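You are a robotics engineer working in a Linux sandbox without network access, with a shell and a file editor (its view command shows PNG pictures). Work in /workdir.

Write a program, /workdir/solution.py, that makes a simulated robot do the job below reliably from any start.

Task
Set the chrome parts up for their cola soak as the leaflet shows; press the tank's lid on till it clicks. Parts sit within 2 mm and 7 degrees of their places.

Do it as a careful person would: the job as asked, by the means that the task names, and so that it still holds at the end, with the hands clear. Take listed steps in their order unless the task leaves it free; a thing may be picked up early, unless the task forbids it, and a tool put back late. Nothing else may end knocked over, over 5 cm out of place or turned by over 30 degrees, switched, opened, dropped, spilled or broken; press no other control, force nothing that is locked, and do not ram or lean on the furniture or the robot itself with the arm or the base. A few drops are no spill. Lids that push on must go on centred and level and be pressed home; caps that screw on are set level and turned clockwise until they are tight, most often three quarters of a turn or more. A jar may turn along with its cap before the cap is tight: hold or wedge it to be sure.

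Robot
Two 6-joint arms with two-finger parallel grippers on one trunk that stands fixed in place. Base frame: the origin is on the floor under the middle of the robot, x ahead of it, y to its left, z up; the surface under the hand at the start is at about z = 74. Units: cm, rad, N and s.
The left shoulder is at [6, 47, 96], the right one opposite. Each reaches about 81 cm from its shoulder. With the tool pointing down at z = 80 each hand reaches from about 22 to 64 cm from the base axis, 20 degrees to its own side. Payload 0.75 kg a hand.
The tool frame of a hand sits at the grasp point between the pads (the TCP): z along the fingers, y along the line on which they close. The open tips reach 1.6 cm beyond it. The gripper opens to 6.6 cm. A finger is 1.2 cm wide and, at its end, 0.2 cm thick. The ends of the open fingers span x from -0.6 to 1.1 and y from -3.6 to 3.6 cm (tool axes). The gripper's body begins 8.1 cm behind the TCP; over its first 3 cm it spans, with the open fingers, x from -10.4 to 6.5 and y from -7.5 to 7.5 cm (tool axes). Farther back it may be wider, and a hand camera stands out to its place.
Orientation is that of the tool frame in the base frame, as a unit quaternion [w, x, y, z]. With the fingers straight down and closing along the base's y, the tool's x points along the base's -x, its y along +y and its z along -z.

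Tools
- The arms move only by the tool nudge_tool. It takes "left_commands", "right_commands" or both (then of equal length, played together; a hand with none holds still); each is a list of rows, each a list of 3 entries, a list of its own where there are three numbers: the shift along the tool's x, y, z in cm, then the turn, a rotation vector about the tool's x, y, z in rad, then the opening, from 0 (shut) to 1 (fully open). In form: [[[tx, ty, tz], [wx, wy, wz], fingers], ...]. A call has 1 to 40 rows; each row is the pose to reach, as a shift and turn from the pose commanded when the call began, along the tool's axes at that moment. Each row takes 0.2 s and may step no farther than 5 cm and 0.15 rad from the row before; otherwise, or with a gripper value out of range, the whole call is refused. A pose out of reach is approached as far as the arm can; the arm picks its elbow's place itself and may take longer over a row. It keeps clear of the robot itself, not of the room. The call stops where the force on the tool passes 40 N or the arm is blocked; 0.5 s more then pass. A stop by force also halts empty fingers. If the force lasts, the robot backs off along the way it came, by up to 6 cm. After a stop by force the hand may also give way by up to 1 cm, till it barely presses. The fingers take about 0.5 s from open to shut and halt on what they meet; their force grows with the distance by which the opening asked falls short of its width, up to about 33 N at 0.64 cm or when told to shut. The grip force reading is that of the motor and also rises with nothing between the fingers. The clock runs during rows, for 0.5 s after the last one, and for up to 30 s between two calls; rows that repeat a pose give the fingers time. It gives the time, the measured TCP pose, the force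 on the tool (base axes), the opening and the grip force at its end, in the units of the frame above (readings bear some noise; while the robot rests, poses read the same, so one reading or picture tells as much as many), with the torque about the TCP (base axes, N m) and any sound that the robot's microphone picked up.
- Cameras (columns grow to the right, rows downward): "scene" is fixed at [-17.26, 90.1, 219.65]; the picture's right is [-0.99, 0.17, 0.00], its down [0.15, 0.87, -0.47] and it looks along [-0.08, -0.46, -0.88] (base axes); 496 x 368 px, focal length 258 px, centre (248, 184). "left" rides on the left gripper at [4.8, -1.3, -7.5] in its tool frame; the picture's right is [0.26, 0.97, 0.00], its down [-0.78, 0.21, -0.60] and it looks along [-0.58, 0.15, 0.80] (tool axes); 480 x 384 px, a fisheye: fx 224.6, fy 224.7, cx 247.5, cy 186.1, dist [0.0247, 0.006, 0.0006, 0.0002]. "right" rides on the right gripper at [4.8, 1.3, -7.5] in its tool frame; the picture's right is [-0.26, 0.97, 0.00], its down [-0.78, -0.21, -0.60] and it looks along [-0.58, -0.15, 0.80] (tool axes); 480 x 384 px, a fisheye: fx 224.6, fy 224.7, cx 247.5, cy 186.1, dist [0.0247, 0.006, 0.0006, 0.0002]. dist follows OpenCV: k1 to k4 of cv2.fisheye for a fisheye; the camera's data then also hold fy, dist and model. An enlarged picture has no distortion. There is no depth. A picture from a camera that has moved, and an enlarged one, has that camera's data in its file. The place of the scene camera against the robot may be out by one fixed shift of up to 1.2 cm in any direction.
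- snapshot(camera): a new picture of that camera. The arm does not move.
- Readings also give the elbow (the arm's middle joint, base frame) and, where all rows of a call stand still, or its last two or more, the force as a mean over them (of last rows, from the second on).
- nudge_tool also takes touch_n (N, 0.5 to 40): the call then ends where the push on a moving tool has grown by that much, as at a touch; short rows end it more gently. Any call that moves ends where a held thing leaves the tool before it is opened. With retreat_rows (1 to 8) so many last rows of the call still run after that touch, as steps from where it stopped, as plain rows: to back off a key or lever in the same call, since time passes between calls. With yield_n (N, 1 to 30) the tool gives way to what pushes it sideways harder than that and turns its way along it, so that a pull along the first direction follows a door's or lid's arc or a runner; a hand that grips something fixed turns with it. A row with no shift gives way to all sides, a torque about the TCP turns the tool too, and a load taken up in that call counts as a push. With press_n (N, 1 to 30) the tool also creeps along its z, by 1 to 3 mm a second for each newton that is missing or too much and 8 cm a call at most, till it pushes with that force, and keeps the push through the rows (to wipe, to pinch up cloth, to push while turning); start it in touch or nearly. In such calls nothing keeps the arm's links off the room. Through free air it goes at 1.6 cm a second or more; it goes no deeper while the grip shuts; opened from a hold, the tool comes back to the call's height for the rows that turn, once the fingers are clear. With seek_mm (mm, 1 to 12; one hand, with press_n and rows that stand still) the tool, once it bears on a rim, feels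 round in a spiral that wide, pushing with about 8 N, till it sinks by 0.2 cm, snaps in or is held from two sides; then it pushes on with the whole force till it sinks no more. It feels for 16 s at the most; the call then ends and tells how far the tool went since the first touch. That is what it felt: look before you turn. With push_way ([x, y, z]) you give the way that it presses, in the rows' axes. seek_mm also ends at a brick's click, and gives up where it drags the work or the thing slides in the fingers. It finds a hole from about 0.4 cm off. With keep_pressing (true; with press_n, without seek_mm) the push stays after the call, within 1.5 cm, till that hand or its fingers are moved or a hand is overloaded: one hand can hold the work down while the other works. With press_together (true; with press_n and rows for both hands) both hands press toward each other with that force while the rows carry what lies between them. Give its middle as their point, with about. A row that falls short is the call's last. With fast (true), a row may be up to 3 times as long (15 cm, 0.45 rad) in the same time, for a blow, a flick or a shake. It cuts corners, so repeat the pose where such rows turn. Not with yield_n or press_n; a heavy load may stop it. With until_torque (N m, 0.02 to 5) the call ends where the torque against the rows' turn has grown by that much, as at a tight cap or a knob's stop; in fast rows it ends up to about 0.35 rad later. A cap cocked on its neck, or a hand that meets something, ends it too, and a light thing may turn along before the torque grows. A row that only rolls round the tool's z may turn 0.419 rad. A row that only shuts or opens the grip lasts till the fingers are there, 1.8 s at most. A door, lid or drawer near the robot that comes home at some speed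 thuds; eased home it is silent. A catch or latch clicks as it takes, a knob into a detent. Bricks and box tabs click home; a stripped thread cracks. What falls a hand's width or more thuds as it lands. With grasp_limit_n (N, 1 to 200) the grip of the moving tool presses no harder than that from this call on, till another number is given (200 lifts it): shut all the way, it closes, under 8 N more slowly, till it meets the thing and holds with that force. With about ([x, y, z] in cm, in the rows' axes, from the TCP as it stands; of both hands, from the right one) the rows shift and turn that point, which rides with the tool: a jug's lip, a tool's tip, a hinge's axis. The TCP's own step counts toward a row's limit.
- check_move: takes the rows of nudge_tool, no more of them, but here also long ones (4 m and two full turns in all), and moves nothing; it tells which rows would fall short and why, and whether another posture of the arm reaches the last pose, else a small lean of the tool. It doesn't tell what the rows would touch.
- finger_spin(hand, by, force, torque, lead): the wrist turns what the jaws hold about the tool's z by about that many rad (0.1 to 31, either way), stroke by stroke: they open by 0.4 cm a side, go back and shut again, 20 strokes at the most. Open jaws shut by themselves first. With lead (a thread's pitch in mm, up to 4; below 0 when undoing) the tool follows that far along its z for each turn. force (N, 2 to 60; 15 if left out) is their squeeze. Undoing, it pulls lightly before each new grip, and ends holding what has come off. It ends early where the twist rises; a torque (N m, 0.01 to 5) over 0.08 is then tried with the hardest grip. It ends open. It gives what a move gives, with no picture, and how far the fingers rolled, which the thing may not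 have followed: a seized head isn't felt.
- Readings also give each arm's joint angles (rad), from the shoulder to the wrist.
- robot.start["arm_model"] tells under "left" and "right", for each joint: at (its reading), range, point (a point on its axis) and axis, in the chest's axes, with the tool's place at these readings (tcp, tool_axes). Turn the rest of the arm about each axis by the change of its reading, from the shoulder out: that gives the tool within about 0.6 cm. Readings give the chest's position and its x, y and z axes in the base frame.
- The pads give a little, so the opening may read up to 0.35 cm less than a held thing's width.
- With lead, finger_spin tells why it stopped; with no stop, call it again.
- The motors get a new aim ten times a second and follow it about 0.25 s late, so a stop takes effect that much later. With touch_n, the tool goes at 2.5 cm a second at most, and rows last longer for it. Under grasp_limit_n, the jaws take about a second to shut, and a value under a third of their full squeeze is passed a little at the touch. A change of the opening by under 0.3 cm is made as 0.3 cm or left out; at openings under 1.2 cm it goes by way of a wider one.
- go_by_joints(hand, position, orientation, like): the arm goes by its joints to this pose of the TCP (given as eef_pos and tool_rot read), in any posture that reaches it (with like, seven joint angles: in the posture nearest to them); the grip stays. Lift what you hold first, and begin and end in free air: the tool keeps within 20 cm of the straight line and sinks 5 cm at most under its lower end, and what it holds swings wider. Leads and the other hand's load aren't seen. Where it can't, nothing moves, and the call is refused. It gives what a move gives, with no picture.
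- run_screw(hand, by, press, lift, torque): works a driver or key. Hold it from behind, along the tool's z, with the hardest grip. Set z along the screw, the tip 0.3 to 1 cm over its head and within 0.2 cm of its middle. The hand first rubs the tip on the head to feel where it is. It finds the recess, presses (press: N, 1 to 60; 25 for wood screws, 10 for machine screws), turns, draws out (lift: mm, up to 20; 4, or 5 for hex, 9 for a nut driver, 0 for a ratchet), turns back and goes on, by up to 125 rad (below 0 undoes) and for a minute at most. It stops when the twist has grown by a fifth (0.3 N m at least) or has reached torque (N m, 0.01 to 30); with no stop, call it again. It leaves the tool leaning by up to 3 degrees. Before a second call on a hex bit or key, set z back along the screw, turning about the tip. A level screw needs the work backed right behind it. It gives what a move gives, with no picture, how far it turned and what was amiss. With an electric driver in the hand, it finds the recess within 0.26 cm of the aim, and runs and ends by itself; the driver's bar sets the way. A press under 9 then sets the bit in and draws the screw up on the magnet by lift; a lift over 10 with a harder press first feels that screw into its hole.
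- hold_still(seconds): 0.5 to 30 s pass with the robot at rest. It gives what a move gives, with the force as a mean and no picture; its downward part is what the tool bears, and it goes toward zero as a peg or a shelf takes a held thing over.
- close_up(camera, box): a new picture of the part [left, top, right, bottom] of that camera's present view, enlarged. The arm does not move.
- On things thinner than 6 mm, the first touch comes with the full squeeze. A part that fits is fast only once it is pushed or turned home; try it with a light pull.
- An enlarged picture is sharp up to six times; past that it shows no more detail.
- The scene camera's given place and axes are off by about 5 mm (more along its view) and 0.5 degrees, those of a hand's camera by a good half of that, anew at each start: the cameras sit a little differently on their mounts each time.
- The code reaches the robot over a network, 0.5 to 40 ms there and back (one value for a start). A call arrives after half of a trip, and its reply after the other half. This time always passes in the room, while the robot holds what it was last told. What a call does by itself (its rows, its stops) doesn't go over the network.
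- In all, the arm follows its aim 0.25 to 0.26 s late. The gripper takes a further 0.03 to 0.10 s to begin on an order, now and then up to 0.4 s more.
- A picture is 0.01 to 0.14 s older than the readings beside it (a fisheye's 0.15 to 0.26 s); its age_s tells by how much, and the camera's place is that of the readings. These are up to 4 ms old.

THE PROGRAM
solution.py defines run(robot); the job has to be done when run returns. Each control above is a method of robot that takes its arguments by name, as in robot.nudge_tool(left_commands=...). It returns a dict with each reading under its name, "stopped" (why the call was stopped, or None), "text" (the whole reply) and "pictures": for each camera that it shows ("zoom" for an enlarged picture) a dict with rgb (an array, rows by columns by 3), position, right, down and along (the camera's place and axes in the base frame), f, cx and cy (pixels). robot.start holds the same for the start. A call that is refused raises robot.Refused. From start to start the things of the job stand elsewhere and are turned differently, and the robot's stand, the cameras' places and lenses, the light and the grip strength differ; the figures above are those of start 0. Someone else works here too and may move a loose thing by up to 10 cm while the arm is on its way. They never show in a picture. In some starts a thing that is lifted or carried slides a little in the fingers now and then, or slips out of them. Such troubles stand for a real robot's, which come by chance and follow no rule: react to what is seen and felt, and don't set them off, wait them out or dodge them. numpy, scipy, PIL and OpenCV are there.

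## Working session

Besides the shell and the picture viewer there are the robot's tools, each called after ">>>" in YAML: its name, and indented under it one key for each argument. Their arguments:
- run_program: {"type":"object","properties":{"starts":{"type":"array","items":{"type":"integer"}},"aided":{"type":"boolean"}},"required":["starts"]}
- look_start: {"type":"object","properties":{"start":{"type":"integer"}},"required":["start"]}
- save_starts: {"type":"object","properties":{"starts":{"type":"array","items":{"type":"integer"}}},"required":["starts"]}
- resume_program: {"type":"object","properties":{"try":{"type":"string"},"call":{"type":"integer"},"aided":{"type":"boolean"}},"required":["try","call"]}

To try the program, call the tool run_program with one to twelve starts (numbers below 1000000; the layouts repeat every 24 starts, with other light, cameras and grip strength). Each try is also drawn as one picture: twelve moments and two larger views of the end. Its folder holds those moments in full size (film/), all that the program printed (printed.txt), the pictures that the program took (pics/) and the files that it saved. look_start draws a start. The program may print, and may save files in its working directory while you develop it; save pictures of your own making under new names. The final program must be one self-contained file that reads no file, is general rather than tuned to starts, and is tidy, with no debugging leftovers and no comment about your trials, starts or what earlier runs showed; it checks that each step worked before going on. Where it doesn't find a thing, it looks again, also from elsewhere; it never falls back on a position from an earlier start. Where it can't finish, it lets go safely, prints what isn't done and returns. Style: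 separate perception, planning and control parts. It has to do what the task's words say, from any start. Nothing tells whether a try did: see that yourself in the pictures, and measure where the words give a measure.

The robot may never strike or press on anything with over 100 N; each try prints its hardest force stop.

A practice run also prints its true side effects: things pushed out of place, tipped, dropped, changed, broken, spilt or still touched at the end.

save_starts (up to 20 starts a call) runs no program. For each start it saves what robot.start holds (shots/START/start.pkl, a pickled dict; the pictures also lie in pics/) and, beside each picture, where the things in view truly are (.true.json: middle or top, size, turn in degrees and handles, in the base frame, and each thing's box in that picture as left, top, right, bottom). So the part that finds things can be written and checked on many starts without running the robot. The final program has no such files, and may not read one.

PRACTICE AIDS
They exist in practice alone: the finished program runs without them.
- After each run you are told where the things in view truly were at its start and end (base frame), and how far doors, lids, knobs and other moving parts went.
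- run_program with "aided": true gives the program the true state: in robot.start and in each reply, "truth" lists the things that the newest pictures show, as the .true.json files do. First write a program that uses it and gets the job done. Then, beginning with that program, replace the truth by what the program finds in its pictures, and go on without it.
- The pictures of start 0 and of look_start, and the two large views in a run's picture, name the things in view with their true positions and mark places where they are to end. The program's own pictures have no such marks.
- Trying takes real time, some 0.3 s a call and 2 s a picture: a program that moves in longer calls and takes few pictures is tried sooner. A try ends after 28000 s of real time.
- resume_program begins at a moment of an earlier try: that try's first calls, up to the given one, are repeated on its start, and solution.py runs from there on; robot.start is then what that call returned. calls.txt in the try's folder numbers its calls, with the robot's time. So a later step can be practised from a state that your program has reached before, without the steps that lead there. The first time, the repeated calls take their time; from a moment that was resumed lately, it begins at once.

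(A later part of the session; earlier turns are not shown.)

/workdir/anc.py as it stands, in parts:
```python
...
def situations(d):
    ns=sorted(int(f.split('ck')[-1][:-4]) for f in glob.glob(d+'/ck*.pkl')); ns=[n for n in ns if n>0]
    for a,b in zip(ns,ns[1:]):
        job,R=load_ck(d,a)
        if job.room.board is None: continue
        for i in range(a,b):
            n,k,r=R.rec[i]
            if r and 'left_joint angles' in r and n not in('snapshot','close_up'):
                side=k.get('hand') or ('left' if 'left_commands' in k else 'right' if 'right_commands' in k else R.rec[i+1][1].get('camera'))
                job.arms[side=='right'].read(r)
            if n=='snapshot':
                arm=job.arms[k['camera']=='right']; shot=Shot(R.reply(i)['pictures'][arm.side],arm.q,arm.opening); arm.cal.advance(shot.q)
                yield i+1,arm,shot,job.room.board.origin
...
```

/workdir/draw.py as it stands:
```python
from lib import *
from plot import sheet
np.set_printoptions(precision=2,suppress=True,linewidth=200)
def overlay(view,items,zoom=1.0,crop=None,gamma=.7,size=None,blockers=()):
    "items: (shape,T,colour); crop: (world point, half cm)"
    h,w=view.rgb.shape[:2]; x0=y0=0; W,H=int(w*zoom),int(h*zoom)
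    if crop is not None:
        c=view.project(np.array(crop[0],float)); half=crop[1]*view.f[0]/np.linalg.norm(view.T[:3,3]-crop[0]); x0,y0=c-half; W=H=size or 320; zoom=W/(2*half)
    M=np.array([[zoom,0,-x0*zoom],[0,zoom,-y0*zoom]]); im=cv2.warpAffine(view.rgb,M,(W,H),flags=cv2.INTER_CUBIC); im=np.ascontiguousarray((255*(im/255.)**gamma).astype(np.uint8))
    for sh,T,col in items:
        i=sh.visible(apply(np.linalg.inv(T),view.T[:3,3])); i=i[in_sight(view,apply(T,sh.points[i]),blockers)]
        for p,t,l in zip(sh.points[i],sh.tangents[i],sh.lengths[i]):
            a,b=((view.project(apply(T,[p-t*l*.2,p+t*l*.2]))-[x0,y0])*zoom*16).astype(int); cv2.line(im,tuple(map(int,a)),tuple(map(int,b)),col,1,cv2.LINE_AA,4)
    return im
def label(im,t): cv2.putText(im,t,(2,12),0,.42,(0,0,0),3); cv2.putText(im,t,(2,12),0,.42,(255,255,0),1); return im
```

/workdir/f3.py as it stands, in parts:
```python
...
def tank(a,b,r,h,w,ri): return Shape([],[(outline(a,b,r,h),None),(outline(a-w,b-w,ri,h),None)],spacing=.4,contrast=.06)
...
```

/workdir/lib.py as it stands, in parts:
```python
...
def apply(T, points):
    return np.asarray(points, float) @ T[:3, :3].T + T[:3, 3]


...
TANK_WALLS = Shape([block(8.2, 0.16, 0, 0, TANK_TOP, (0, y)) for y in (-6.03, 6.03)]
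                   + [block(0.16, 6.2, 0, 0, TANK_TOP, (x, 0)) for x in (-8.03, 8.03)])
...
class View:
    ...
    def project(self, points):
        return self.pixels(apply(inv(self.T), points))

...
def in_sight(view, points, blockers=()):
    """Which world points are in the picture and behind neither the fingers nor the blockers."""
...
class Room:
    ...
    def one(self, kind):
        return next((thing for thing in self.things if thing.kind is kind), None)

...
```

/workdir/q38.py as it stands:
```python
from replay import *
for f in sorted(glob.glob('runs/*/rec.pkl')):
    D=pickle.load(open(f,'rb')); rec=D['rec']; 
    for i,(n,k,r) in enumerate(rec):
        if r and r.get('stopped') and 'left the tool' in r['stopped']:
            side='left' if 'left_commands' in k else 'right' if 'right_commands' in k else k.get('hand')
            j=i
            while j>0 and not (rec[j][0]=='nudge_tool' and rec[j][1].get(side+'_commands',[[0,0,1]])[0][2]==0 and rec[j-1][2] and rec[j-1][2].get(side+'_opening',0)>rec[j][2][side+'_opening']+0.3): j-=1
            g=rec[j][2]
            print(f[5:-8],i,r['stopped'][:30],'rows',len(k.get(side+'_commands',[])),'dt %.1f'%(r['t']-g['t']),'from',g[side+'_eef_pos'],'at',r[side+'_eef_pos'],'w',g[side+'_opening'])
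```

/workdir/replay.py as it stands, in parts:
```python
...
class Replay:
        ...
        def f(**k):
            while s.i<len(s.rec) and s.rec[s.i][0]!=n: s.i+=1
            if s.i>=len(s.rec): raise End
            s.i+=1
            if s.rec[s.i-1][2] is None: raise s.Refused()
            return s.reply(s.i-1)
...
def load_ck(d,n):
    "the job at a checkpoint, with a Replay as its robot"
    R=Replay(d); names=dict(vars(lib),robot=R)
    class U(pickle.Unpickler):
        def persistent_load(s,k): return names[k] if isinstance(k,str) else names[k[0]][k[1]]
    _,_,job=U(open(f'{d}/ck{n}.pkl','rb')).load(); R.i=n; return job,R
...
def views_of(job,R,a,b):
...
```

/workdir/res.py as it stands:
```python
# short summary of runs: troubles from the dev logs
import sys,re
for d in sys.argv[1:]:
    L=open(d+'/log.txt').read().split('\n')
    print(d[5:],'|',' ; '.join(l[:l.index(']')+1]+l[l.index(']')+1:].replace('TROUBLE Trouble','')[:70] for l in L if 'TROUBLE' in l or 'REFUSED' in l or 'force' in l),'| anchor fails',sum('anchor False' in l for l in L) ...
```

>>> run_program:
  starts: [40,41,42,43,44,45,46,47]

```text
start 40: the program ran to its end; ended at 842 s after 643 calls; force stops 0; side effects: none; picture: runs/036_start40/film.png
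truly, at the start (base frame, cm): yellow soak rack middle [58.3, 10.7, 76.9], turned 93.0 degrees; large chrome rim middle [37.3, 22.8, 75.4], turned -10.0 degrees; large chrome rim middle [44.3, -3.9, 75.5], turned -93.0 degrees; large chrome grille middle [38.3, 11.4, 76.1], turned -51.0 degrees; long chrome bumper middle [35.8, -23.0, 75.8], turned 177.0 degrees; small red funnel middle [33.9, -11.9, 76.5], turned -63.0 degrees; blue tank lid middle [60.6, -27.1, 76.0], turned 177.0 degrees; wooden funnel stand middle [45.3, -30.5, 75.6], turned -90.0 degrees; glass soak tank middle [57.8, -9.0, 77.7], turned -90.0 degrees; shipping label middle [45.5, -53.0, 81.5], turned -90.0 degrees; label feeder middle [48.1, -53.0, 77.7], turned -90.0 degrees; green project board middle [64.8, -9.0, 74.3], turned -90.0 degrees
truly, at the end (base frame, cm): yellow soak rack middle [45.8, -11.2, 77.4], turned -78.0 degrees; large chrome rim middle [46.9, -15.8, 76.4], turned -27.0 degrees; large chrome rim middle [44.8, -6.7, 76.4], turned 176.0 degrees; large chrome grille middle [49.4, -10.4, 77.0], turned -77.0 degrees; long chrome bumper middle [42.3, -12.0, 76.8], turned 102.0 degrees; small red funnel middle [45.8, -11.2, 83.5], turned 70.0 degrees; blue tank lid middle [45.8, -11.2, 81.4], turned 102.0 degrees; shipping label middle [45.5, -53.0, 81.5], turned -90.0 degrees; wooden funnel stand middle [45.3, -30.5, 75.6], turned -90.0 degrees; teal club t-shirt middle [50.5, 44.1, 78.1], its own corners (two of the hem, then the upper outer ends) [[36.9, 48.5, 74.2], [50.5, 45.9, 74.1], [41.9, 36.4, 74.3], [43.5, 52.0, 74.1]], the middle of its top edge [64.4, 43.2, 74.9], 13% lying open; label feeder middle [48.1, -53.0, 77.7], turned -90.0 degrees; glass soak tank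 middle [45.8, -11.2, 77.7], turned -78.0 degrees; brown carton left wall middle [28.0, -69.0, 74.8], turned to 2.0 degrees (shut 90.0, open 0.0); brown carton left bottom flap middle [19.5, -69.0, 74.8], turned to 0.0 degrees (shut 90.0, open 0.0); brown carton left top flap middle [36.5, -69.0, 74.8], turned to 0.0 degrees (shut 90.0, open 0.0)
truly, parts that move: brown carton left wall turns from 90 (shut) to 0 (open) degrees: 2 at the start, 2 to 2 on the way, 2 at the end; brown carton left bottom flap turns from 90 (shut) to 0 (open) degrees: 0 at the start, 0 to 0 on the way, 0 at the end; brown carton left top flap turns from 90 (shut) to 0 (open) degrees: 0 at the start, 0 to 0 on the way, 0 at the end; brown carton front top flap turns from 90 (shut) to 0 (open) degrees: 0 at the start, 0 to 0 on the way, 0 at the end

start 41: the program ran to its end; ended at 601 s after 472 calls; force stops 0; side effects: none; picture: runs/036_start41/film.png
truly, at the start (base frame, cm): yellow soak rack middle [35.8, 18.5, 76.8], turned -96.0 degrees; large chrome rim middle [53.2, 31.3, 75.5], turned 106.0 degrees; large chrome rim middle [49.5, 19.6, 75.5], turned -27.0 degrees; large chrome grille middle [61.6, 17.9, 76.1], turned -80.0 degrees; long chrome bumper middle [38.3, 3.0, 75.9], turned 81.0 degrees; small red funnel middle [28.5, -5.9, 76.5], turned 61.0 degrees; blue tank lid middle [59.8, -27.5, 76.0], turned -90.0 degrees; wooden funnel stand middle [45.3, -25.5, 75.6], turned -90.0 degrees; glass soak tank middle [57.8, -4.0, 77.7], turned -90.0 degrees; green project board middle [64.8, -4.0, 74.3], turned -90.0 degrees; teal club t-shirt middle [50.5, 49.1, 78.1], its own corners (two of the hem, then the upper outer ends) [[36.9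, 53.5, 74.2], [50.5, 50.9, 74.1], [41.9, 41.4, 74.3], [43.5, 57.0, 74.1]], the middle of its top edge [64.4, 48.2, 74.9], 13% lying open; shipping label middle [45.5, -48.0, 81.5], turned -90.0 degrees
truly, at the end (base frame, cm): yellow soak rack middle [49.9, 5.7, 77.4], turned -95.0 degrees; large chrome rim middle [50.3, 10.3, 76.4], turned 55.0 degrees; large chrome rim middle [49.5, 1.0, 76.4], turned 27.0 degrees; large chrome grille middle [53.5, 5.3, 77.0], turned -95.0 degrees; long chrome bumper middle [46.4, 6.0, 76.8], turned 85.0 degrees; small red funnel middle [50.0, 5.7, 83.5], turned 86.0 degrees; blue tank lid middle [50.0, 5.7, 81.4], turned -96.0 degrees; shipping label middle [45.5, -48.0, 81.5], turned -90.0 degrees; wooden funnel stand middle [45.3, -25.5, 75.6], turned -90.0 degrees; label feeder middle [48.1, -48.0, 77.7], turned -90.0 degrees; teal club t-shirt middle [50.5, 49.1, 78.1], its own corners (two of the hem, then the upper outer ends) [[36.9, 53.5, 74.2], [50.5, 50.9, 74.1], [41.9, 41.4, 74.3], [43.5, 57.0, 74.1]], the middle of its top edge [64.4, 48.2, 74.9], 13% lying open; brown carton left wall middle [28.0, -64.0, 74.8], turned to 2.0 degrees (shut 90.0, open 0.0); brown carton left bottom flap middle [19.5, -64.0, 74.8], turned to 0.0 degrees (shut 90.0, open 0.0); brown carton left top flap middle [36.5, -64.0, 74.8], turned to 0.0 degrees (shut 90.0, open 0.0); brown carton middle [28.0, -67.5, 74.2], turned -90.0 degrees; brown carton front bottom flap middle [19.1, -67.5, 74.2], turned to 0.0 degrees (shut 90.0, open 0.0)
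truly, parts that move: brown carton left wall turns from 90 (shut) to 0 (open) degrees: 2 at the start, 2 to 2 on the way, 2 at the end; brown carton left bottom flap turns from 90 (shut) to 0 (open) degrees: 0 at the start, 0 to 0 on the way, 0 at the end; brown carton left top flap turns from 90 (shut) to 0 (open) degrees: 0 at the start, 0 to 0 on the way, 0 at the end; brown carton front bottom flap turns from 90 (shut) to 0 (open) degrees: 0 at the start, 0 to 0 on the way, 0 at the end; brown carton front top flap turns from 90 (shut) to 0 (open) degrees: 0 at the start, 0 to 0 on the way, 0 at the end

start 42: the program ran to its end; ended at 689 s after 573 calls; force stops 0; side effects: none; picture: runs/036_start42/film.png
truly, at the start (base frame, cm): yellow soak rack middle [60.4, 25.3, 76.9], turned -155.0 degrees; large chrome rim middle [38.3, 34.3, 75.5], turned -29.0 degrees; large chrome rim middle [45.9, -3.4, 75.5], turned -12.0 degrees; large chrome grille middle [31.9, -8.2, 75.5], turned -130.0 degrees; long chrome bumper middle [37.9, 20.8, 75.9], turned 108.0 degrees; small red funnel middle [30.2, 6.9, 76.5], turned -150.0 degrees; blue tank lid middle [59.9, -16.2, 76.0], turned -93.0 degrees; wooden funnel stand middle [45.3, -15.5, 75.6], turned -90.0 degrees; glass soak tank middle [57.8, 6.0, 77.7], turned -90.0 degrees; teal club t-shirt middle [50.5, 59.1, 78.1], its own corners (two of the hem, then the upper outer ends) [[36.9, 63.5, 74.2], [50.5, 60.9, 74.1], [41.9, 51.4, 74.3], [43.5, 67.0, 74.1]], the middle of its top edge [64.4, 58.2, 74.9], 13% lying open; shipping label middle [45.5, -38.0, 81.5], turned -90.0 degrees; green project board middle [64.8, 6.0, 74.3], turned -90.0 degrees
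truly, at the end (base frame, cm): yellow soak rack middle [44.6, 0.5, 77.4], turned -100.0 degrees; large chrome rim middle [45.4, 5.1, 76.4], turned 83.0 degrees; large chrome rim middle [43.8, -4.1, 76.4], turned 25.0 degrees; large chrome grille middle [48.2, -0.1, 77.0], turned 80.0 degrees; long chrome bumper middle [41.0, 1.2, 76.8], turned -100.0 degrees; small red funnel middle [44.6, 0.4, 83.5], turned 60.0 degrees; blue tank lid middle [44.5, 0.4, 81.4], turned -99.0 degrees; shipping label middle [45.5, -38.0, 81.5], turned -90.0 degrees; brown carton left wall middle [28.0, -54.0, 74.8], turned to 2.0 degrees (shut 90.0, open 0.0); label feeder middle [48.1, -38.0, 77.7], turned -90.0 degrees; brown carton left bottom flap middle [19.5, -54.0, 74.8], turned to 0.0 degrees (shut 90.0, open 0.0); brown carton left top flap middle [36.5, -54.0, 74.8], turned to 0.0 degrees (shut 90.0, open 0.0); brown carton middle [28.0, -57.5, 74.2], turned -90.0 degrees; brown carton front bottom flap middle [19.1, -57.5, 74.2], turned to 0.0 degrees (shut 90.0, open 0.0); brown carton front top flap middle [36.9, -57.5, 74.2], turned to 0.0 degrees (shut 90.0, open 0.0); blue rim set box middle [48.0, -52.5, 75.5], turned -90.0 degrees
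truly, parts that move: brown carton left wall turns from 90 (shut) to 0 (open) degrees: 2 at the start, 2 to 2 on the way, 2 at the end; brown carton left bottom flap turns from 90 (shut) to 0 (open) degrees: 0 at the start, 0 to 0 on the way, 0 at the end; brown carton left top flap turns from 90 (shut) to 0 (open) degrees: 0 at the start, 0 to 0 on the way, 0 at the end; brown carton front bottom flap turns from 90 (shut) to 0 (open) degrees: 0 at the start, 0 to 0 on the way, 0 at the end; brown carton front top flap turns from 90 (shut) to 0 (open) degrees: 0 at the start, 0 to 0 on the way, 0 at the end

start 43: the program ran to its end; ended at 851 s after 645 calls; force stops 0; side effects: none; picture: runs/036_start43/film.png
truly, at the start (base frame, cm): yellow soak rack middle [62.9, 30.2, 76.9], turned -90.0 degrees; large chrome rim middle [48.4, 41.7, 75.5], turned -161.0 degrees; large chrome rim middle [45.9, 12.0, 75.5], turned 113.0 degrees; large chrome grille middle [34.0, -0.7, 75.5], turned 84.0 degrees; long chrome bumper middle [36.9, 29.3, 75.9], turned -9.0 degrees; small red funnel middle [33.0, 16.3, 76.5], turned -131.0 degrees; blue tank lid middle [59.7, -15.9, 76.0], turned 105.0 degrees; teal club t-shirt middle [50.5, 59.1, 78.1], its own corners (two of the hem, then the upper outer ends) [[36.9, 63.5, 74.2], [50.5, 60.9, 74.1], [41.9, 51.4, 74.3], [43.5, 67.0, 74.1]], the middle of its top edge [64.4, 58.2, 74.9], 13% lying open; wooden funnel stand middle [45.3, -15.5, 75.6], turned -90.0 degrees; glass soak tank middle [57.8, 6.0, 77.7], turned -90.0 degrees; green project board middle [64.8, 6.0, 74.3], turned -90.0 degrees; shipping label middle [45.5, -38.0, 81.5], turned -90.0 degrees
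truly, at the end (base frame, cm): yellow soak rack middle [43.7, 7.7, 77.4], turned -88.0 degrees; large chrome rim middle [43.6, 12.3, 76.4], turned 99.0 degrees; large chrome rim middle [43.9, 3.0, 76.4], turned -20.0 degrees; large chrome grille middle [47.4, 7.8, 77.0], turned 92.0 degrees; long chrome bumper middle [40.2, 7.5, 76.8], turned -88.0 degrees; small red funnel middle [43.8, 7.7, 83.5], turned 6.0 degrees; blue tank lid middle [43.7, 7.7, 81.4], turned 92.0 degrees; shipping label middle [45.5, -38.0, 81.5], turned -90.0 degrees; brown carton left wall middle [28.0, -54.0, 74.8], turned to 2.0 degrees (shut 90.0, open 0.0); label feeder middle [48.1, -38.0, 77.7], turned -90.0 degrees; brown carton left bottom flap middle [19.5, -54.0, 74.8], turned to 0.0 degrees (shut 90.0, open 0.0); brown carton left top flap middle [36.5, -54.0, 74.8], turned to 0.0 degrees (shut 90.0, open 0.0); brown carton middle [28.0, -57.5, 74.2], turned -90.0 degrees; brown carton front bottom flap middle [19.1, -57.5, 74.2], turned to 0.0 degrees (shut 90.0, open 0.0); brown carton front top flap middle [36.9, -57.5, 74.2], turned to 0.0 degrees (shut 90.0, open 0.0); blue rim set box middle [48.0, -52.5, 75.5], turned -90.0 degrees
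truly, parts that move: brown carton left wall turns from 90 (shut) to 0 (open) degrees: 2 at the start, 2 to 2 on the way, 2 at the end; brown carton left bottom flap turns from 90 (shut) to 0 (open) degrees: 0 at the start, 0 to 0 on the way, 0 at the end; brown carton left top flap turns from 90 (shut) to 0 (open) degrees: 0 at the start, 0 to 0 on the way, 0 at the end; brown carton front bottom flap turns from 90 (shut) to 0 (open) degrees: 0 at the start, 0 to 0 on the way, 0 at the end; brown carton front top flap turns from 90 (shut) to 0 (open) degrees: 0 at the start, 0 to 0 on the way, 0 at the end; brown carton back wall turns from 90 (shut) to 0 (open) degrees: 178 at the start, 178 to 178 on the way, 178 at the end
Trouble: the fingers stand at 0.0 cm and do not hold the rim

start 44: the program ran to its end; ended at 3751 s after 2160 calls; force stops 0; side effects: none; picture: runs/036_start44/film.png
truly, at the start (base frame, cm): yellow soak rack middle [58.5, 19.8, 76.9], turned 3.0 degrees; large chrome rim middle [53.5, 31.7, 75.5], turned 112.0 degrees; large chrome rim middle [44.1, -1.7, 75.5], turned 173.0 degrees; large chrome grille middle [44.9, 10.4, 76.1], turned 151.0 degrees; long chrome bumper middle [36.9, 18.3, 75.3], turned 88.0 degrees; small red funnel middle [32.2, -12.2, 76.5], turned 163.0 degrees; blue tank lid middle [59.8, -27.5, 76.0], turned -90.0 degrees; glass soak tank middle [57.8, -4.0, 77.7], turned -90.0 degrees; green project board middle [64.8, -4.0, 74.3], turned -90.0 degrees; wooden funnel stand middle [45.3, -25.5, 75.6], turned -90.0 degrees; teal club t-shirt middle [50.5, 49.1, 78.1], its own corners (two of the hem, then the upper outer ends) [[36.9, 53.5, 74.2], [50.5, 50.9, 74.1], [41.9,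 41.4, 74.3], [43.5, 57.0, 74.1]], the middle of its top edge [64.4, 48.2, 74.9], 13% lying open
truly, at the end (base frame, cm): yellow soak rack middle [45.5, 2.5, 77.4], turned -94.0 degrees; large chrome rim middle [45.8, 7.1, 76.4], turned 2.0 degrees; large chrome rim middle [45.1, -2.2, 76.4], turned -12.0 degrees; large chrome grille middle [49.3, 2.2, 77.1], turned 86.0 degrees; long chrome bumper middle [44.4, 6.4, 78.6], turned -46.0 degrees; small red funnel middle [32.2, -12.2, 76.5], turned 163.0 degrees; blue tank lid middle [59.8, -27.5, 76.0], turned -90.0 degrees; shipping label middle [45.5, -48.0, 81.5], turned -90.0 degrees; wooden funnel stand middle [45.3, -25.5, 75.6], turned -90.0 degrees; label feeder middle [48.1, -48.0, 77.7], turned -90.0 degrees; teal club t-shirt middle [50.5, 49.1, 78.1], its own corners (two of the hem, then the upper outer ends) [[36.9, 53.5, 74.2], [50.5, 50.9, 74.1], [41.9, 41.4, 74.3], [43.5, 57.0, 74.1]], the middle of its top edge [64.4, 48.2, 74.9], 13% lying open; brown carton left wall middle [28.0, -64.0, 74.8], turned to 2.0 degrees (shut 90.0, open 0.0); brown carton left bottom flap middle [19.5, -64.0, 74.8], turned to 0.0 degrees (shut 90.0, open 0.0); brown carton left top flap middle [36.5, -64.0, 74.8], turned to 0.0 degrees (shut 90.0, open 0.0); brown carton middle [28.0, -67.5, 74.2], turned -90.0 degrees; brown carton front bottom flap middle [19.1, -67.5, 74.2], turned to 0.0 degrees (shut 90.0, open 0.0)
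truly, parts that move: brown carton left wall turns from 90 (shut) to 0 (open) degrees: 2 at the start, 2 to 2 on the way, 2 at the end; brown carton left bottom flap turns from 90 (shut) to 0 (open) degrees: 0 at the start, 0 to 0 on the way, 0 at the end; brown carton left top flap turns from 90 (shut) to 0 (open) degrees: 0 at the start, 0 to 0 on the way, 0 at the end; brown carton front bottom flap turns from 90 (shut) to 0 (open) degrees: 0 at the start, 0 to 0 on the way, 0 at the end; brown carton front top flap turns from 90 (shut) to 0 (open) degrees: 0 at the start, 0 to 0 on the way, 0 at the end
Trouble: the left arm was stopped on its way: stopped in row 30 (left hand): the held thing left the tool; the commanded pose is now the measured one
Trouble: the bumper is not to be seen
Trouble: the bumper is not to be seen
Trouble: the bumper is not to be seen
Trouble: the bumper is not to be seen
Trouble: the bumper is not to be seen
Trouble: the bumper is not to be seen
Trouble: the bumper is not to be seen
Trouble: the bumper is not to be seen
Trouble: the bumper is not to be seen
Trouble: the bumper is not to be seen
Trouble: the bumper is not to be seen
Not done: the bumper into the long slot
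Not done: the lid onto the tank
Not done: the funnel into the lid's neck

start 45: the program ran to its end; ended at 2707 s after 1640 calls; force stops 0; side effects: none; picture: runs/036_start45/film.png
truly, at the start (base frame, cm): yellow soak rack middle [38.0, -0.6, 76.9], turned 110.0 degrees; large chrome rim middle [49.2, 29.1, 75.5], turned 100.0 degrees; large chrome rim middle [46.6, 20.0, 75.5], turned -130.0 degrees; large chrome grille middle [38.4, 14.1, 76.1], turned 145.0 degrees; long chrome bumper middle [40.9, -20.4, 75.9], turned 177.0 degrees; small red funnel middle [34.8, -13.8, 76.5], turned 89.0 degrees; blue tank lid middle [59.8, -27.5, 76.0], turned -90.0 degrees; wooden funnel stand middle [45.3, -25.5, 75.6], turned -90.0 degrees; shipping label middle [45.5, -48.0, 81.5], turned -90.0 degrees; label feeder middle [48.1, -48.0, 77.7], turned -90.0 degrees; glass soak tank middle [57.8, -4.0, 77.7], turned -90.0 degrees
truly, at the end (base frame, cm): yellow soak rack middle [44.1, 7.2, 80.2], turned -105.0 degrees; large chrome rim middle [49.2, 29.1, 75.5], turned 100.0 degrees; large chrome rim middle [46.6, 20.0, 75.5], turned -130.0 degrees; large chrome grille middle [38.8, 25.0, 76.1], turned 90.0 degrees; long chrome bumper middle [40.9, -20.4, 75.9], turned 177.0 degrees; blue tank lid middle [59.8, -27.5, 76.0], turned -90.0 degrees; shipping label middle [45.5, -48.0, 81.5], turned -90.0 degrees; wooden funnel stand middle [45.3, -25.5, 75.6], turned -90.0 degrees; label feeder middle [48.1, -48.0, 77.7], turned -90.0 degrees; teal club t-shirt middle [50.4, 49.1, 78.1], its own corners (two of the hem, then the upper outer ends) [[36.9, 53.5, 74.2], [50.5, 50.9, 74.1], [41.9, 41.5, 74.3], [43.5, 57.0, 74.1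]], the middle of its top edge [64.4, 48.2, 74.9], 13% lying open; brown carton left wall middle [28.0, -64.0, 74.8], turned to 2.0 degrees (shut 90.0, open 0.0); brown carton left bottom flap middle [19.5, -64.0, 74.8], turned to 0.0 degrees (shut 90.0, open 0.0); brown carton left top flap middle [36.5, -64.0, 74.8], turned to 0.0 degrees (shut 90.0, open 0.0); brown carton middle [28.0, -67.5, 74.2], turned -90.0 degrees; brown carton front bottom flap middle [19.1, -67.5, 74.2], turned to 0.0 degrees (shut 90.0, open 0.0); glass soak tank middle [45.1, 6.9, 77.7], turned -105.0 degrees
truly, parts that move: brown carton left wall turns from 90 (shut) to 0 (open) degrees: 2 at the start, 2 to 2 on the way, 2 at the end; brown carton left bottom flap turns from 90 (shut) to 0 (open) degrees: 0 at the start, 0 to 0 on the way, 0 at the end; brown carton left top flap turns from 90 (shut) to 0 (open) degrees: 0 at the start, 0 to 0 on the way, 0 at the end; brown carton front bottom flap turns from 90 (shut) to 0 (open) degrees: 0 at the start, 0 to 0 on the way, 0 at the end; brown carton front top flap turns from 90 (shut) to 0 (open) degrees: 0 at the start, 0 to 0 on the way, 0 at the end
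Trouble: the left arm was stopped on its way: stopped in row 11 (left hand): the held thing left the tool; the commanded pose is now the measured one
Trouble: the rack is not to be seen
Trouble: the rack is not to be seen
Trouble: the rack is not to be seen
Trouble: the rack is not to be seen
Trouble: the rack is not to be seen
Trouble: the rack is not to be seen
Trouble: the rack is not to be seen
Trouble: the rack is not to be seen
Trouble: the rack is not to be seen
Trouble: the rack is not to be seen
Trouble: the rack is not to be seen
Not done: the rack into the tank
Not done: a rim onto the left peg
Not done: a rim onto the right peg
Not done: the grille into the short slot
Not done: the bumper into the long slot
Not done: the lid onto the tank
Not done: the funnel into the lid's neck

start 46: the program ran to its end; ended at 726 s after 603 calls; force stops 0; side effects: none; picture: runs/036_start46/film.png
truly, at the start (base frame, cm): yellow soak rack middle [60.0, 25.0, 76.9], turned -78.0 degrees; large chrome rim middle [48.5, 37.5, 75.5], turned 163.0 degrees; large chrome rim middle [46.3, 21.4, 75.5], turned 22.0 degrees; large chrome grille middle [33.3, 19.3, 75.5], turned 137.0 degrees; long chrome bumper middle [42.5, 3.9, 75.9], turned 58.0 degrees; small red funnel middle [35.4, -11.0, 75.6], turned -76.0 degrees; blue tank lid middle [59.8, -17.5, 76.0], turned -90.0 degrees; wooden funnel stand middle [45.3, -15.5, 75.6], turned -90.0 degrees; glass soak tank middle [57.8, 6.0, 77.7], turned -90.0 degrees; shipping label middle [45.5, -38.0, 81.5], turned -90.0 degrees; label feeder middle [48.1, -38.0, 77.7], turned -90.0 degrees; green project board middle [64.8, 6.0, 74.3], turned -90.0 degrees
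truly, at the end (base frame, cm): yellow soak rack middle [45.0, 6.5, 77.4], turned -87.0 degrees; large chrome rim middle [45.2, 1.8, 76.4], turned -61.0 degrees; large chrome rim middle [44.8, 11.2, 76.4], turned 9.0 degrees; large chrome grille middle [48.6, 6.7, 77.0], turned -87.0 degrees; long chrome bumper middle [41.4, 6.3, 76.8], turned 93.0 degrees; small red funnel middle [45.0, 6.6, 83.5], turned 96.0 degrees; blue tank lid middle [45.0, 6.6, 81.4], turned -87.0 degrees; shipping label middle [45.5, -38.0, 81.5], turned -90.0 degrees; brown carton left wall middle [28.0, -54.0, 74.8], turned to 2.0 degrees (shut 90.0, open 0.0); label feeder middle [48.1, -38.0, 77.7], turned -90.0 degrees; brown carton left bottom flap middle [19.5, -54.0, 74.8], turned to 0.0 degrees (shut 90.0, open 0.0); brown carton left top flap middle [36.5, -54.0, 74.8], turned to 0.0 degrees (shut 90.0, open 0.0); brown carton middle [28.0, -57.5, 74.2], turned -90.0 degrees; brown carton front bottom flap middle [19.1, -57.5, 74.2], turned to 0.0 degrees (shut 90.0, open 0.0); brown carton front top flap middle [36.9, -57.5, 74.2], turned to 0.0 degrees (shut 90.0, open 0.0); blue rim set box middle [48.0, -52.5, 75.5], turned -90.0 degrees
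truly, parts that move: brown carton left wall turns from 90 (shut) to 0 (open) degrees: 2 at the start, 2 to 2 on the way, 2 at the end; brown carton left bottom flap turns from 90 (shut) to 0 (open) degrees: 0 at the start, 0 to 0 on the way, 0 at the end; brown carton left top flap turns from 90 (shut) to 0 (open) degrees: 0 at the start, 0 to 0 on the way, 0 at the end; brown carton front bottom flap turns from 90 (shut) to 0 (open) degrees: 0 at the start, 0 to 0 on the way, 0 at the end; brown carton front top flap turns from 90 (shut) to 0 (open) degrees: 0 at the start, 0 to 0 on the way, 0 at the end

start 47: the program ran to its end; ended at 898 s after 721 calls; force stops 0; side effects: none; picture: runs/036_start47/film.png
truly, at the start (base frame, cm): yellow soak rack middle [36.2, 9.2, 76.8], turned -69.0 degrees; large chrome rim middle [42.4, 28.5, 75.2], turned 87.0 degrees; large chrome rim middle [45.3, -3.8, 75.5], turned -152.0 degrees; large chrome grille middle [38.8, -11.7, 76.1], turned 23.0 degrees; long chrome bumper middle [39.6, -21.5, 75.9], turned 180.0 degrees; small red funnel middle [36.2, -29.0, 76.5], turned -132.0 degrees; blue tank lid middle [59.8, -32.5, 76.0], turned -90.0 degrees; shipping label middle [45.5, -53.0, 81.5], turned -90.0 degrees; wooden funnel stand middle [45.3, -30.5, 75.6], turned -90.0 degrees; label feeder middle [48.1, -53.0, 77.7], turned -90.0 degrees; glass soak tank middle [57.8, -9.0, 77.7], turned -90.0 degrees; green project board middle [64.8, -9.0, 74.3], turned -90.0 degrees; blue rim set box middle [48.0, -67.5, 75.5], turned -90.0 degrees
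truly, at the end (base frame, cm): yellow soak rack middle [44.1, -8.7, 77.4], turned -90.0 degrees; large chrome rim middle [44.1, -13.3, 76.4], turned -4.0 degrees; large chrome rim middle [44.1, -4.0, 76.4], turned -84.0 degrees; large chrome grille middle [47.7, -8.6, 77.0], turned 90.0 degrees; long chrome bumper middle [40.5, -8.7, 76.8], turned 90.0 degrees; small red funnel middle [44.1, -8.7, 83.5], turned -15.0 degrees; blue tank lid middle [44.1, -8.7, 81.4], turned -90.0 degrees; shipping label middle [45.5, -53.0, 81.5], turned -90.0 degrees; wooden funnel stand middle [45.3, -30.5, 75.6], turned -90.0 degrees; teal club t-shirt middle [50.5, 44.1, 78.1], its own corners (two of the hem, then the upper outer ends) [[36.9, 48.5, 74.2], [50.5, 45.9, 74.1], [41.9, 36.4, 74.3], [43.5, 52.0, 74.1]], the middle of its top edge [64.4, 43.2, 74.9], 13% lying open; label feeder middle [48.1, -53.0, 77.7], turned -90.0 degrees; glass soak tank middle [44.1, -8.7, 77.7], turned -90.0 degrees; brown carton left wall middle [28.0, -69.0, 74.8], turned to 2.0 degrees (shut 90.0, open 0.0); brown carton left bottom flap middle [19.5, -69.0, 74.8], turned to 0.0 degrees (shut 90.0, open 0.0); brown carton left top flap middle [36.5, -69.0, 74.8], turned to 0.0 degrees (shut 90.0, open 0.0)
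truly, parts that move: brown carton left wall turns from 90 (shut) to 0 (open) degrees: 2 at the start, 2 to 2 on the way, 2 at the end; brown carton left bottom flap turns from 90 (shut) to 0 (open) degrees: 0 at the start, 0 to 0 on the way, 0 at the end; brown carton left top flap turns from 90 (shut) to 0 (open) degrees: 0 at the start, 0 to 0 on the way, 0 at the end; brown carton front top flap turns from 90 (shut) to 0 (open) degrees: 0 at the start, 0 to 0 on the way, 0 at the end
Trouble: the rim does not show where it should be
```

```bash
cd /workdir
python3 res.py runs/036* | cut -c1-260; cat > q39.py <<'E'
from replay import *
import sys
# crops round the tank of the views after a call
d,n,m=sys.argv[1],int(sys.argv[2]),int(sys.argv[3])
ns=sorted(int(f.split('ck')[-1][:-4]) for f in glob.glob(d+'/ck*.pkl')); a=[k for k in ns if k>=n][0]
job,R=load_ck(d,a); tank=job.room.one(tank_kind); ims=[]
for i,arm,v in views_of(job,R,a,a+m):
    pts=apply(tank.T,TANK_WALLS.corners)
    if in_sight(v,pts).mean()<0.7: continue
    uv=v.project(pts); c=(uv.max(0)+uv.min(0))/2; h=np.ptp(uv,axis=0).max()*.55; z=200/h; o=c-h
    im=cv2.warpAffine(v.rgb,np.array([[z,0,-o[0]*z],[0,z,-o[1]*z]]),(400,400),flags=cv2.INTER_CUBIC); cv2.putText(im,str(i),(3,16),0,.55,(255,255,0),2); ims.append(im[...,::-1])
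cv2.imwrite(sys.argv[4],np.hstack(ims[:4]))
E
grep -h TROUBLE runs/036_start44/log.txt runs/036_start45/log.txt | grep stopped | cut -c1-20; python3 q39.py runs/036_start44 $(grep -m1 TROUBLE runs/036_start44/log.txt | tr -d '[' | cut -d] -f1) 50 v/a.png;  python3 q39.py runs/036_start45 $(grep -m1 TROUBLE runs/036_start45/log.txt | tr -d '[' | cut -d] -f1) 50 v/b.png; python3 -c "
import cv2,numpy as np
a,b=cv2.imread('v/a.png'),cv2.imread('v/b.png'); w=min(a.shape[1],b.shape[1]); cv2.imwrite('v/a.jpg',np.vstack([a[:,:w],b[:,:w]]))"; sed -i 's/^            j=i$/            j=i-1/' q38.py; python3 q38.py | tail -3
```

```text
036_start40 |  | anchor fails 1 | inserts 6 heights 17 centre 0
036_start41 |  | anchor fails 3 | inserts 6 heights 17 centre 0
036_start42 |  | anchor fails 1 | inserts 6 heights 17 centre 0
036_start43 | [248] ('the fingers stand at 0.0 cm and do not hold the rim') | anchor fails 0 | inserts 7 heights 23 centre 1
036_start44 | [438] ('the left arm was stopped on its way: stopped in row 30 (left hand): ; [599] ('the bumper is not to be seen') ; [755] ('the bumper is not to be seen') ; [911] ('the bumper is not to be seen') ; [1067] ('the bumper is not to be seen') ; [12
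036_start45 | [182] ('the left arm was stopped on its way: stopped in row 11 (left hand): ; [320] ('the rack is not to be seen') ; [452] ('the rack is not to be seen') ; [584] ('the rack is not to be seen') ; [716] ('the rack is not to be seen') ; [848] ('the 
036_start46 |  | anchor fails 1 | inserts 7 heights 23 centre 1
036_start47 | [278] ('the rim does not show where it should be') | anchor fails 0 | inserts 7 heights 24 centre 1
[438] TROUBLE Troubl
[182] TROUBLE Troubl
035_start38 82 stopped in row 18 (right hand) rows 40 dt 5.6 from [43.85, -7.2, 78.05] at [40.57, -6.14, 82.92] w 1.33
036_start44 437 stopped in row 30 (left hand): rows 39 dt 8.2 from [41.05, 22.72, 78.5] at [42.5, 7.17, 86.51] w 6.09
036_start45 181 stopped in row 11 (left hand): rows 13 dt 4.1 from [28.78, 15.57, 78.41] at [44.34, 7.81, 86.45] w 0.91
```

View /workdir/v/a.jpg

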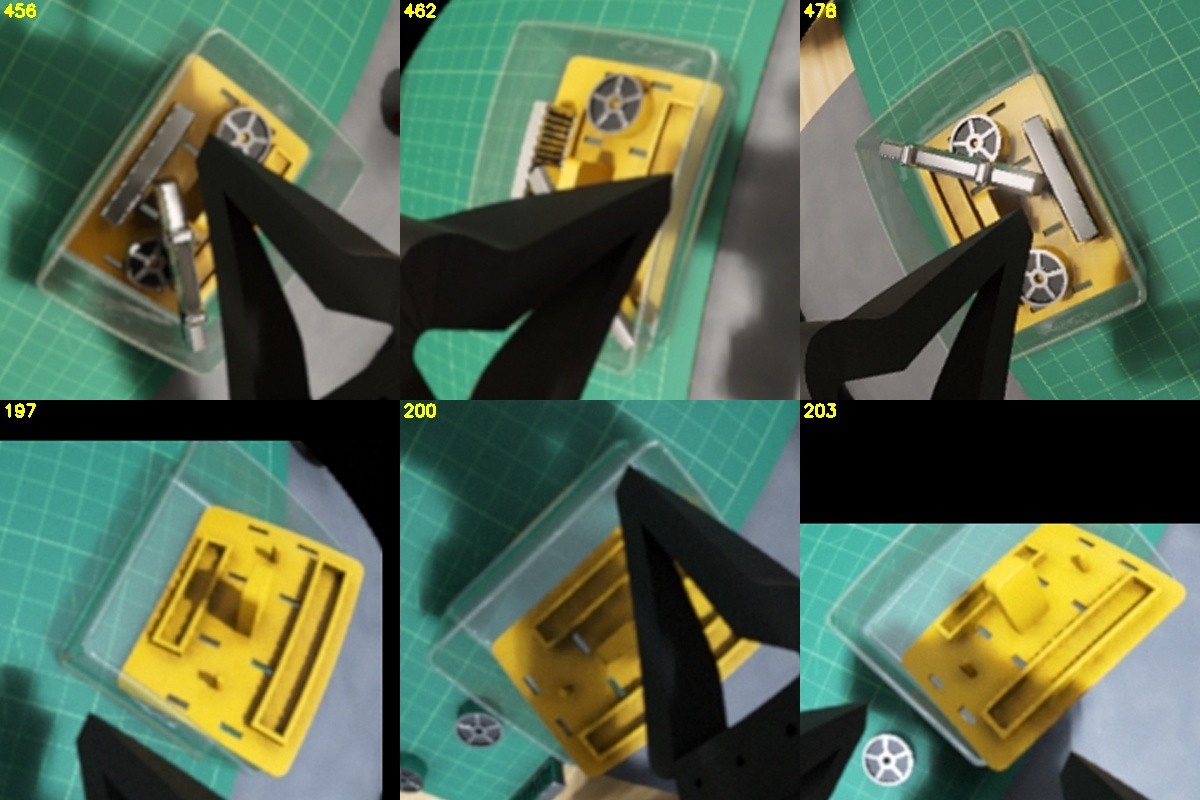

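```bash
cd /workdir && python3 q38.py; cat src/40_find.py; cat src/10_geometry.py | grep -A1 "^def \|^[A-Z_]* =" | grep -v "^--" | head -90
```

```text
025_start5 143 stopped in row 6 (left hand):  rows 14 dt 3.1 from [61.18, 19.13, 78.87] at [56.35, 12.79, 86.06] w 0.9
025_start5 410 stopped in row 9 (right hand): rows 16 dt 3.8 from [44.64, -15.52, 77.93] at [42.58, -5.12, 85.99] w 1.34
026_start12 733 stopped in row 16 (left hand): rows 40 dt 5.4 from [42.37, 14.54, 78.01] at [42.47, 11.78, 85.7] w 1.32
026_start4 200 stopped in row 16 (left hand): rows 40 dt 4.1 from [39.38, 0.37, 79.1] at [35.15, -0.85, 78.4] w 3.26
026_start6 1118 stopped in row 2 (right hand): rows 2 dt 1.2 from [45.55, -10.44, 78.36] at [45.65, -10.31, 79.86] w 1.34
032_start18 179 stopped in row 13 (left hand): rows 40 dt 4.5 from [60.05, 26.06, 78.82] at [58.05, 21.47, 83.28] w 2.3
035_start38 82 stopped in row 18 (right hand) rows 40 dt 5.6 from [43.85, -7.2, 78.05] at [40.57, -6.14, 82.92] w 1.33
036_start44 437 stopped in row 30 (left hand): rows 39 dt 8.2 from [41.05, 22.72, 78.5] at [42.5, 7.17, 86.51] w 6.09
036_start45 181 stopped in row 11 (left hand): rows 13 dt 4.1 from [28.78, 15.57, 78.41] at [44.34, 7.81, 86.45] w 0.91


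# ======================================================================================
# Perception: finding things
# ======================================================================================

def colour_masks(rgb):
    """For each colour of the job, which pixels have it."""
    r, g, b = np.moveaxis(np.asarray(rgb, np.float32) + 4, -1, 0)
    green = (g > 1.22 * r) & (g > 1.03 * b)
    return dict(green=green, yellow=(r > 1.9 * b) & (g > 1.5 * b) & (r > 0.9 * g), red=(r > 1.7 * g) & (r > 1.7 * b),
                blue=(b > 1.15 * r) & (b > 1.1 * g), wood=(r > 1.05 * b) & (r > 0.97 * g) & (r < 1.7 * g),
                grey=~green & (np.maximum(r, g) < 1.45 * b) & (b < 1.45 * r), glass=g > 0.97 * r)


def sight_mask(view):
    """1 where a picture shows the room, 0 where it shows the hand or lies outside the lens's circle."""
    height, width = view.rgb.shape[:2]
    uv = np.dstack(np.meshgrid(np.arange(1.5, width, 4), np.arange(1.5, height, 4)))
    seen = in_sight(view, apply(view.T, 30 * view.rays(uv.reshape(-1, 2)))).reshape(uv.shape[:2])
    return cv2.resize(cv2.erode(seen.astype(np.float32), np.ones((3, 3))), (width, height))


def edge_directions(view, mask, faint):
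    """A picture's edges as the cosine and sine of twice their bearing in the world.

    Edges within the board's green count for little, unless faint edges are looked for."""
    features = edge_features(view)
    gx, gy = (cv2.Sobel(features, cv2.CV_32F, *order, scale=0.25) for order in ((1, 0), (0, 1)))
    a, b = (gx * gx - gy * gy).sum(2), 2 * (gx * gy).sum(2)
    rise = np.sqrt(np.hypot(a, b))
    row, col = np.nonzero(rise > 0.03)
    uv, angle = np.stack([col, row], 1), 0.5 * np.arctan2(b, a)[row, col]
    normal = np.stack([np.cos(angle), np.sin(angle)], 1)
    around = [ndimage.map_coordinates(rise, (uv + side * normal).T[::-1], order=1) for side in (1, -1)]
    peak = rise[row, col] >= np.maximum(*around)
    uv, normal, row, col = uv[peak], normal[peak], row[peak], col[peak]
    strength = view.heed[row, col] / (1 + ((0.07 if faint else 0.16) / rise[row, col]) ** 2)
    if not faint:
        green = colour_masks(cv2.blur(view.rgb, (2, 2)))['green'].astype(np.uint8)
        strength *= 1 - 0.75 * cv2.erode(green, np.ones((5, 5), np.uint8))[row, col]
    plane = np.cross(view.rays(uv), view.rays(uv + normal[:, ::-1] * [1, -1])) @ view.T[:3, :3].T
    bearing = 2 * np.arctan2(plane[:, 0], -plane[:, 1])
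    field = np.zeros(rise.shape + (2,), np.float32)
    field[row, col] = np.stack([np.cos(bearing), np.sin(bearing)], 1) * (strength * (mask[row, col] > 0.9))[:, None]
    blur = np.clip(0.17 * view.f[0] / (view.T[2, 3] - BOARD_Z), 1.5, 6)
    field = (cv2.GaussianBlur(field, (0, 0), blur) - cv2.GaussianBlur(field, (0, 0), 3.5 * blur)) * 3.2 * blur
    return field / np.maximum(1, np.linalg.norm(field, axis=2, keepdims=True))


class Overhead:
    """Several views merged as seen from above, at any height over the ground."""

    CELL = 0.25

    def __init__(self, views, board):
        self.views, self.masks = views, [sight_mask(view) for view in views]
        x, y = np.meshgrid(np.arange(20, board.near + 34, self.CELL),
                           np.arange(board.right - 6, board.left + 10, self.CELL), indexing='ij')
        self.spots = np.dstack([x, y, board.ground(x, y, 3)])
        self.edges = {faint: [edge_directions(view, mask, faint) for view, mask in zip(views, self.masks)]
                      for faint in (False, True)}
        self.colours = [colour_masks(cv2.blur(view.rgb, (2, 2))) for view in views]
        self.layers = {}

    def merge(self, images, height):
        points = (self.spots + height * UP).astype(np.float32)
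        total = 0
        for view, mask, image in zip(self.views, self.masks, images):
            rays = points - view.T[:3, 3].astype(np.float32)
            uv = view.pixels(rays @ view.T[:3, :3].astype(np.float32)).astype(np.float32)
            values = cv2.remap(np.dstack([np.atleast_3d(image) * mask[..., None], mask]), uv, None, cv2.INTER_LINEAR)
            total += values * np.clip(-unit(rays)[..., 2:] * 2.5 - 1.3, 0, 1)
        return total[..., :-1] / (total[..., -1:] + 0.25)

    def layer(self, level, faint):
        if (level, faint) not in self.layers:
            self.layers[level, faint] = self.merge(self.edges[faint], level * 0.5)
        return self.layers[level, faint]

    def coloured(self, colour, height):
        """The spots near which the colour shows at that height."""
        share = self.merge([masks[colour] for masks in self.colours], height)[..., 0]
        return ndimage.maximum_filter(ndimage.uniform_filter(share, 3), 11) > 0.3

    def matches(self, kind, rest, free, count, lift=0.0):
        """The best poses of a thing that rests in a given way, so high over the ground, among the free spots."""
        shape, rest = kind.coarse, raised(resting(kind.body, rest), lift)
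        index = shape.visible(apply(inv(rest), [0.01, 0.02, 40]))
        points, tangents = apply(rest, shape.points[index]), shape.tangents[index] @ rest[:3, :3].T
        allowed = free & self.coloured(kind.colour, 0.8 * points[:, 2].max())
        if not allowed.any():
            return []
        weights = shape.lengths[index] * np.hypot(tangents[:, 0], tangents[:, 1])
        levels = np.round(points[:, 2] / 0.5).astype(int)
        radius = np.hypot(points[:, 0], points[:, 1]).max()
        half = int(radius / self.CELL) + 2
        window = tuple(slice(max(0, cells.min() - half), cells.max() + half) for cells in np.nonzero(allowed))
        period = kind.period if abs(rest[2, 2]) > 0.99 else 2 * np.pi
        yaws = np.linspace(0, period, int(period * radius / 0.4) + 1, endpoint=False)
        scores = np.zeros((len(yaws),) + allowed[window].shape, np.float32)
        for score, yaw in zip(scores, yaws):
            cells = np.round(points @ rot_z(yaw).T / self.CELL).astype(int) + half
            bearing = 2 * (np.arctan2(tangents[:, 1], tangents[:, 0]) + yaw)
            for level in set(levels):
                layer = self.layer(level, kind.colour == 'glass')[window]
                for channel, part in enumerate((np.cos(bearing), np.sin(bearing))):
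                    kernel = np.zeros((2 * half + 1,) * 2, np.float32)
                    np.add.at(kernel, (cells[:, 0], cells[:, 1]), part * weights * (levels == level) / weights.sum())
                    score += cv2.filter2D(layer[..., channel], -1, kernel, borderType=cv2.BORDER_CONSTANT)
        best = scores.max(0) * allowed[window]
        peaks = np.argwhere((best == ndimage.maximum_filter(best, 9)) & (best > 0.08))
        peaks = sorted(map(tuple, peaks), key=lambda cell: -best[cell])[:count]
        return [pose(self.spots[window][i, j], rot_z(yaws[scores[:, i, j].argmax()])) @ rest for i, j in peaks]


class Board:
    """The green board's near and side edges, found in the views, and the height of the ground."""

    def __init__(self, views, origin):
        self.origin = origin
        x, y = np.meshgrid(origin[0] + np.arange(21, 69, GRID_PITCH), origin[1] + np.arange(-59, 60, GRID_PITCH),
                           indexing='ij')
        points = np.dstack([x, y, np.full(x.shape, BOARD_Z)]).reshape(-1, 3)
        votes = np.zeros(len(points))
        for view in views:
            seen = in_sight(view, points) & (unit(view.T[:3, 3] - points)[:, 2] > 0.5)
            green = colour_masks(sample(cv2.blur(view.rgb, (5, 5)), view.project(points[seen])[:, None])[:, 0])['green']
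            votes[seen] += np.where(green, 1, -0.6)
        votes = np.sign(votes).reshape(x.shape)
        near = np.cumsum(votes[::-1, abs(y[0]) < 25].sum(1))[::-1].argmax()
        right = np.convolve(votes[near:].sum(0), np.ones(int(BOARD_WIDTH / GRID_PITCH)), 'valid').argmax()
        self.near, self.right = x[near, 0] - GRID_PITCH / 2, y[0, right] - GRID_PITCH / 2
        self.left = self.right + BOARD_WIDTH

    def mute(self, view):
        """Keeps the board's own edges in a picture from being taken for those of a thing."""
        corners = np.array([(70, self.left), (self.near, self.left), (self.near, self.right), (70, self.right)])
        border = np.vstack([np.linspace(a, b, 80) for a, b in zip(corners, corners[1:])])
        for z in (BOARD_Z, TABLE_Z):
            points = np.c_[border, np.full(len(border), z)]
            shown = apply(inv(view.T), points)[:, 2] > 2
            widths = 2 + 0.08 * view.f[0] / np.linalg.norm(points - view.T[:3, 3], axis=1)
            uv = np.round(view.project(points)).astype(int).tolist()
            for k in np.nonzero(shown[1:] & shown[:-1])[0]:
                cv2.line(view.heed, uv[k], uv[k + 1], 0, int(widths[k]))

    def beyond(self, x, y):
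        """How far a spot lies outside the board; below zero on it."""
        return np.maximum(self.near - x, np.maximum(y - self.left, self.right - y))

    def ground(self, x, y, ramp=1e-3):
        return BOARD_Z + (TABLE_Z - BOARD_Z) * np.clip(self.beyond(x, y) / ramp, 0, 1)

    def astride(self, shape, T):
        """Whether a shape lies across the board's edge, or nearly."""
        x, y, _ = apply(T, shape.corners).T
        return np.ptp(np.sign(self.beyond(x, y) + [[-0.8], [0.8]])) > 0

    def rested(self, shape, T):
        """T lowered and tilted till the shape rests on the ground, over the board's edge as the case may be."""
        points = apply(T, np.vstack([shape.corners, shape.points]))
        arms = points[:, :2] - apply(T, shape.middle)[:2]
        lifts = self.ground(points[:, 0], points[:, 1]) - points[:, 2]
        low = points[:, 2] < points[:, 2].min() + 0.7
        arms, lifts = arms[low], lifts[low]
        if np.ptp(self.ground(points[low, 0], points[low, 1])) > 0.3:
            plane = linprog([1, 0, 0], -np.c_[np.ones(len(arms)), arms], -lifts,
                            bounds=[(None, None), (-0.35, 0.35), (-0.35, 0.35)]).x
            foot = np.r_[apply(T, shape.middle)[:2], points[:, 2].min()]
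            return pose(foot + [0, 0, plane[0]], rot_exp([plane[2], -plane[1], 0])) @ shifted(T, -foot)
        return shifted(T, [0, 0, lifts.max()])
UP = np.array([0.0, 0.0, 1.0])
DEG = np.pi / 180

def rot_x(a):
    c, s = np.cos(a), np.sin(a)
def rot_y(a):
    c, s = np.cos(a), np.sin(a)
def rot_z(a):
    c, s = np.cos(a), np.sin(a)
def rot_exp(vector):
    return cv2.Rodrigues(np.asarray(vector, float))[0]
def rot_log(matrix):
    return Rotation.from_matrix(matrix).as_rotvec()
def pose(position=(0, 0, 0), rotation=None):
    T = np.eye(4)
def inv(T):
    return pose(-T[:3, :3].T @ T[:3, 3], T[:3, :3].T)
def apply(T, points):
    return np.asarray(points, float) @ T[:3, :3].T + T[:3, 3]
def shifted(T, shift):
    """One pose, or many, shifted in world axes."""
def raised(T, height):
    return shifted(T, height * UP)
def moved(T, step):
    """T shifted by step[:3] and turned about its own origin by step[3:], both in world axes."""
def difference(A, B):
    """The step for which moved(B, step) is A."""
def levelled(T, z):
    return pose((T[0, 3], T[1, 3], z), rot_z(yaw_of(T)))
def unit(v):
    return v / (np.linalg.norm(v, axis=-1, keepdims=True) + 1e-12)
def wrap(a, period=2 * np.pi):
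    return (a + period / 2) % period - period / 2
def yaw_of(T):
    return np.arctan2(T[1, 0], T[0, 0])
def tilt_of(T):
    return np.arccos(np.clip(T[2, 2], -1, 1))
```

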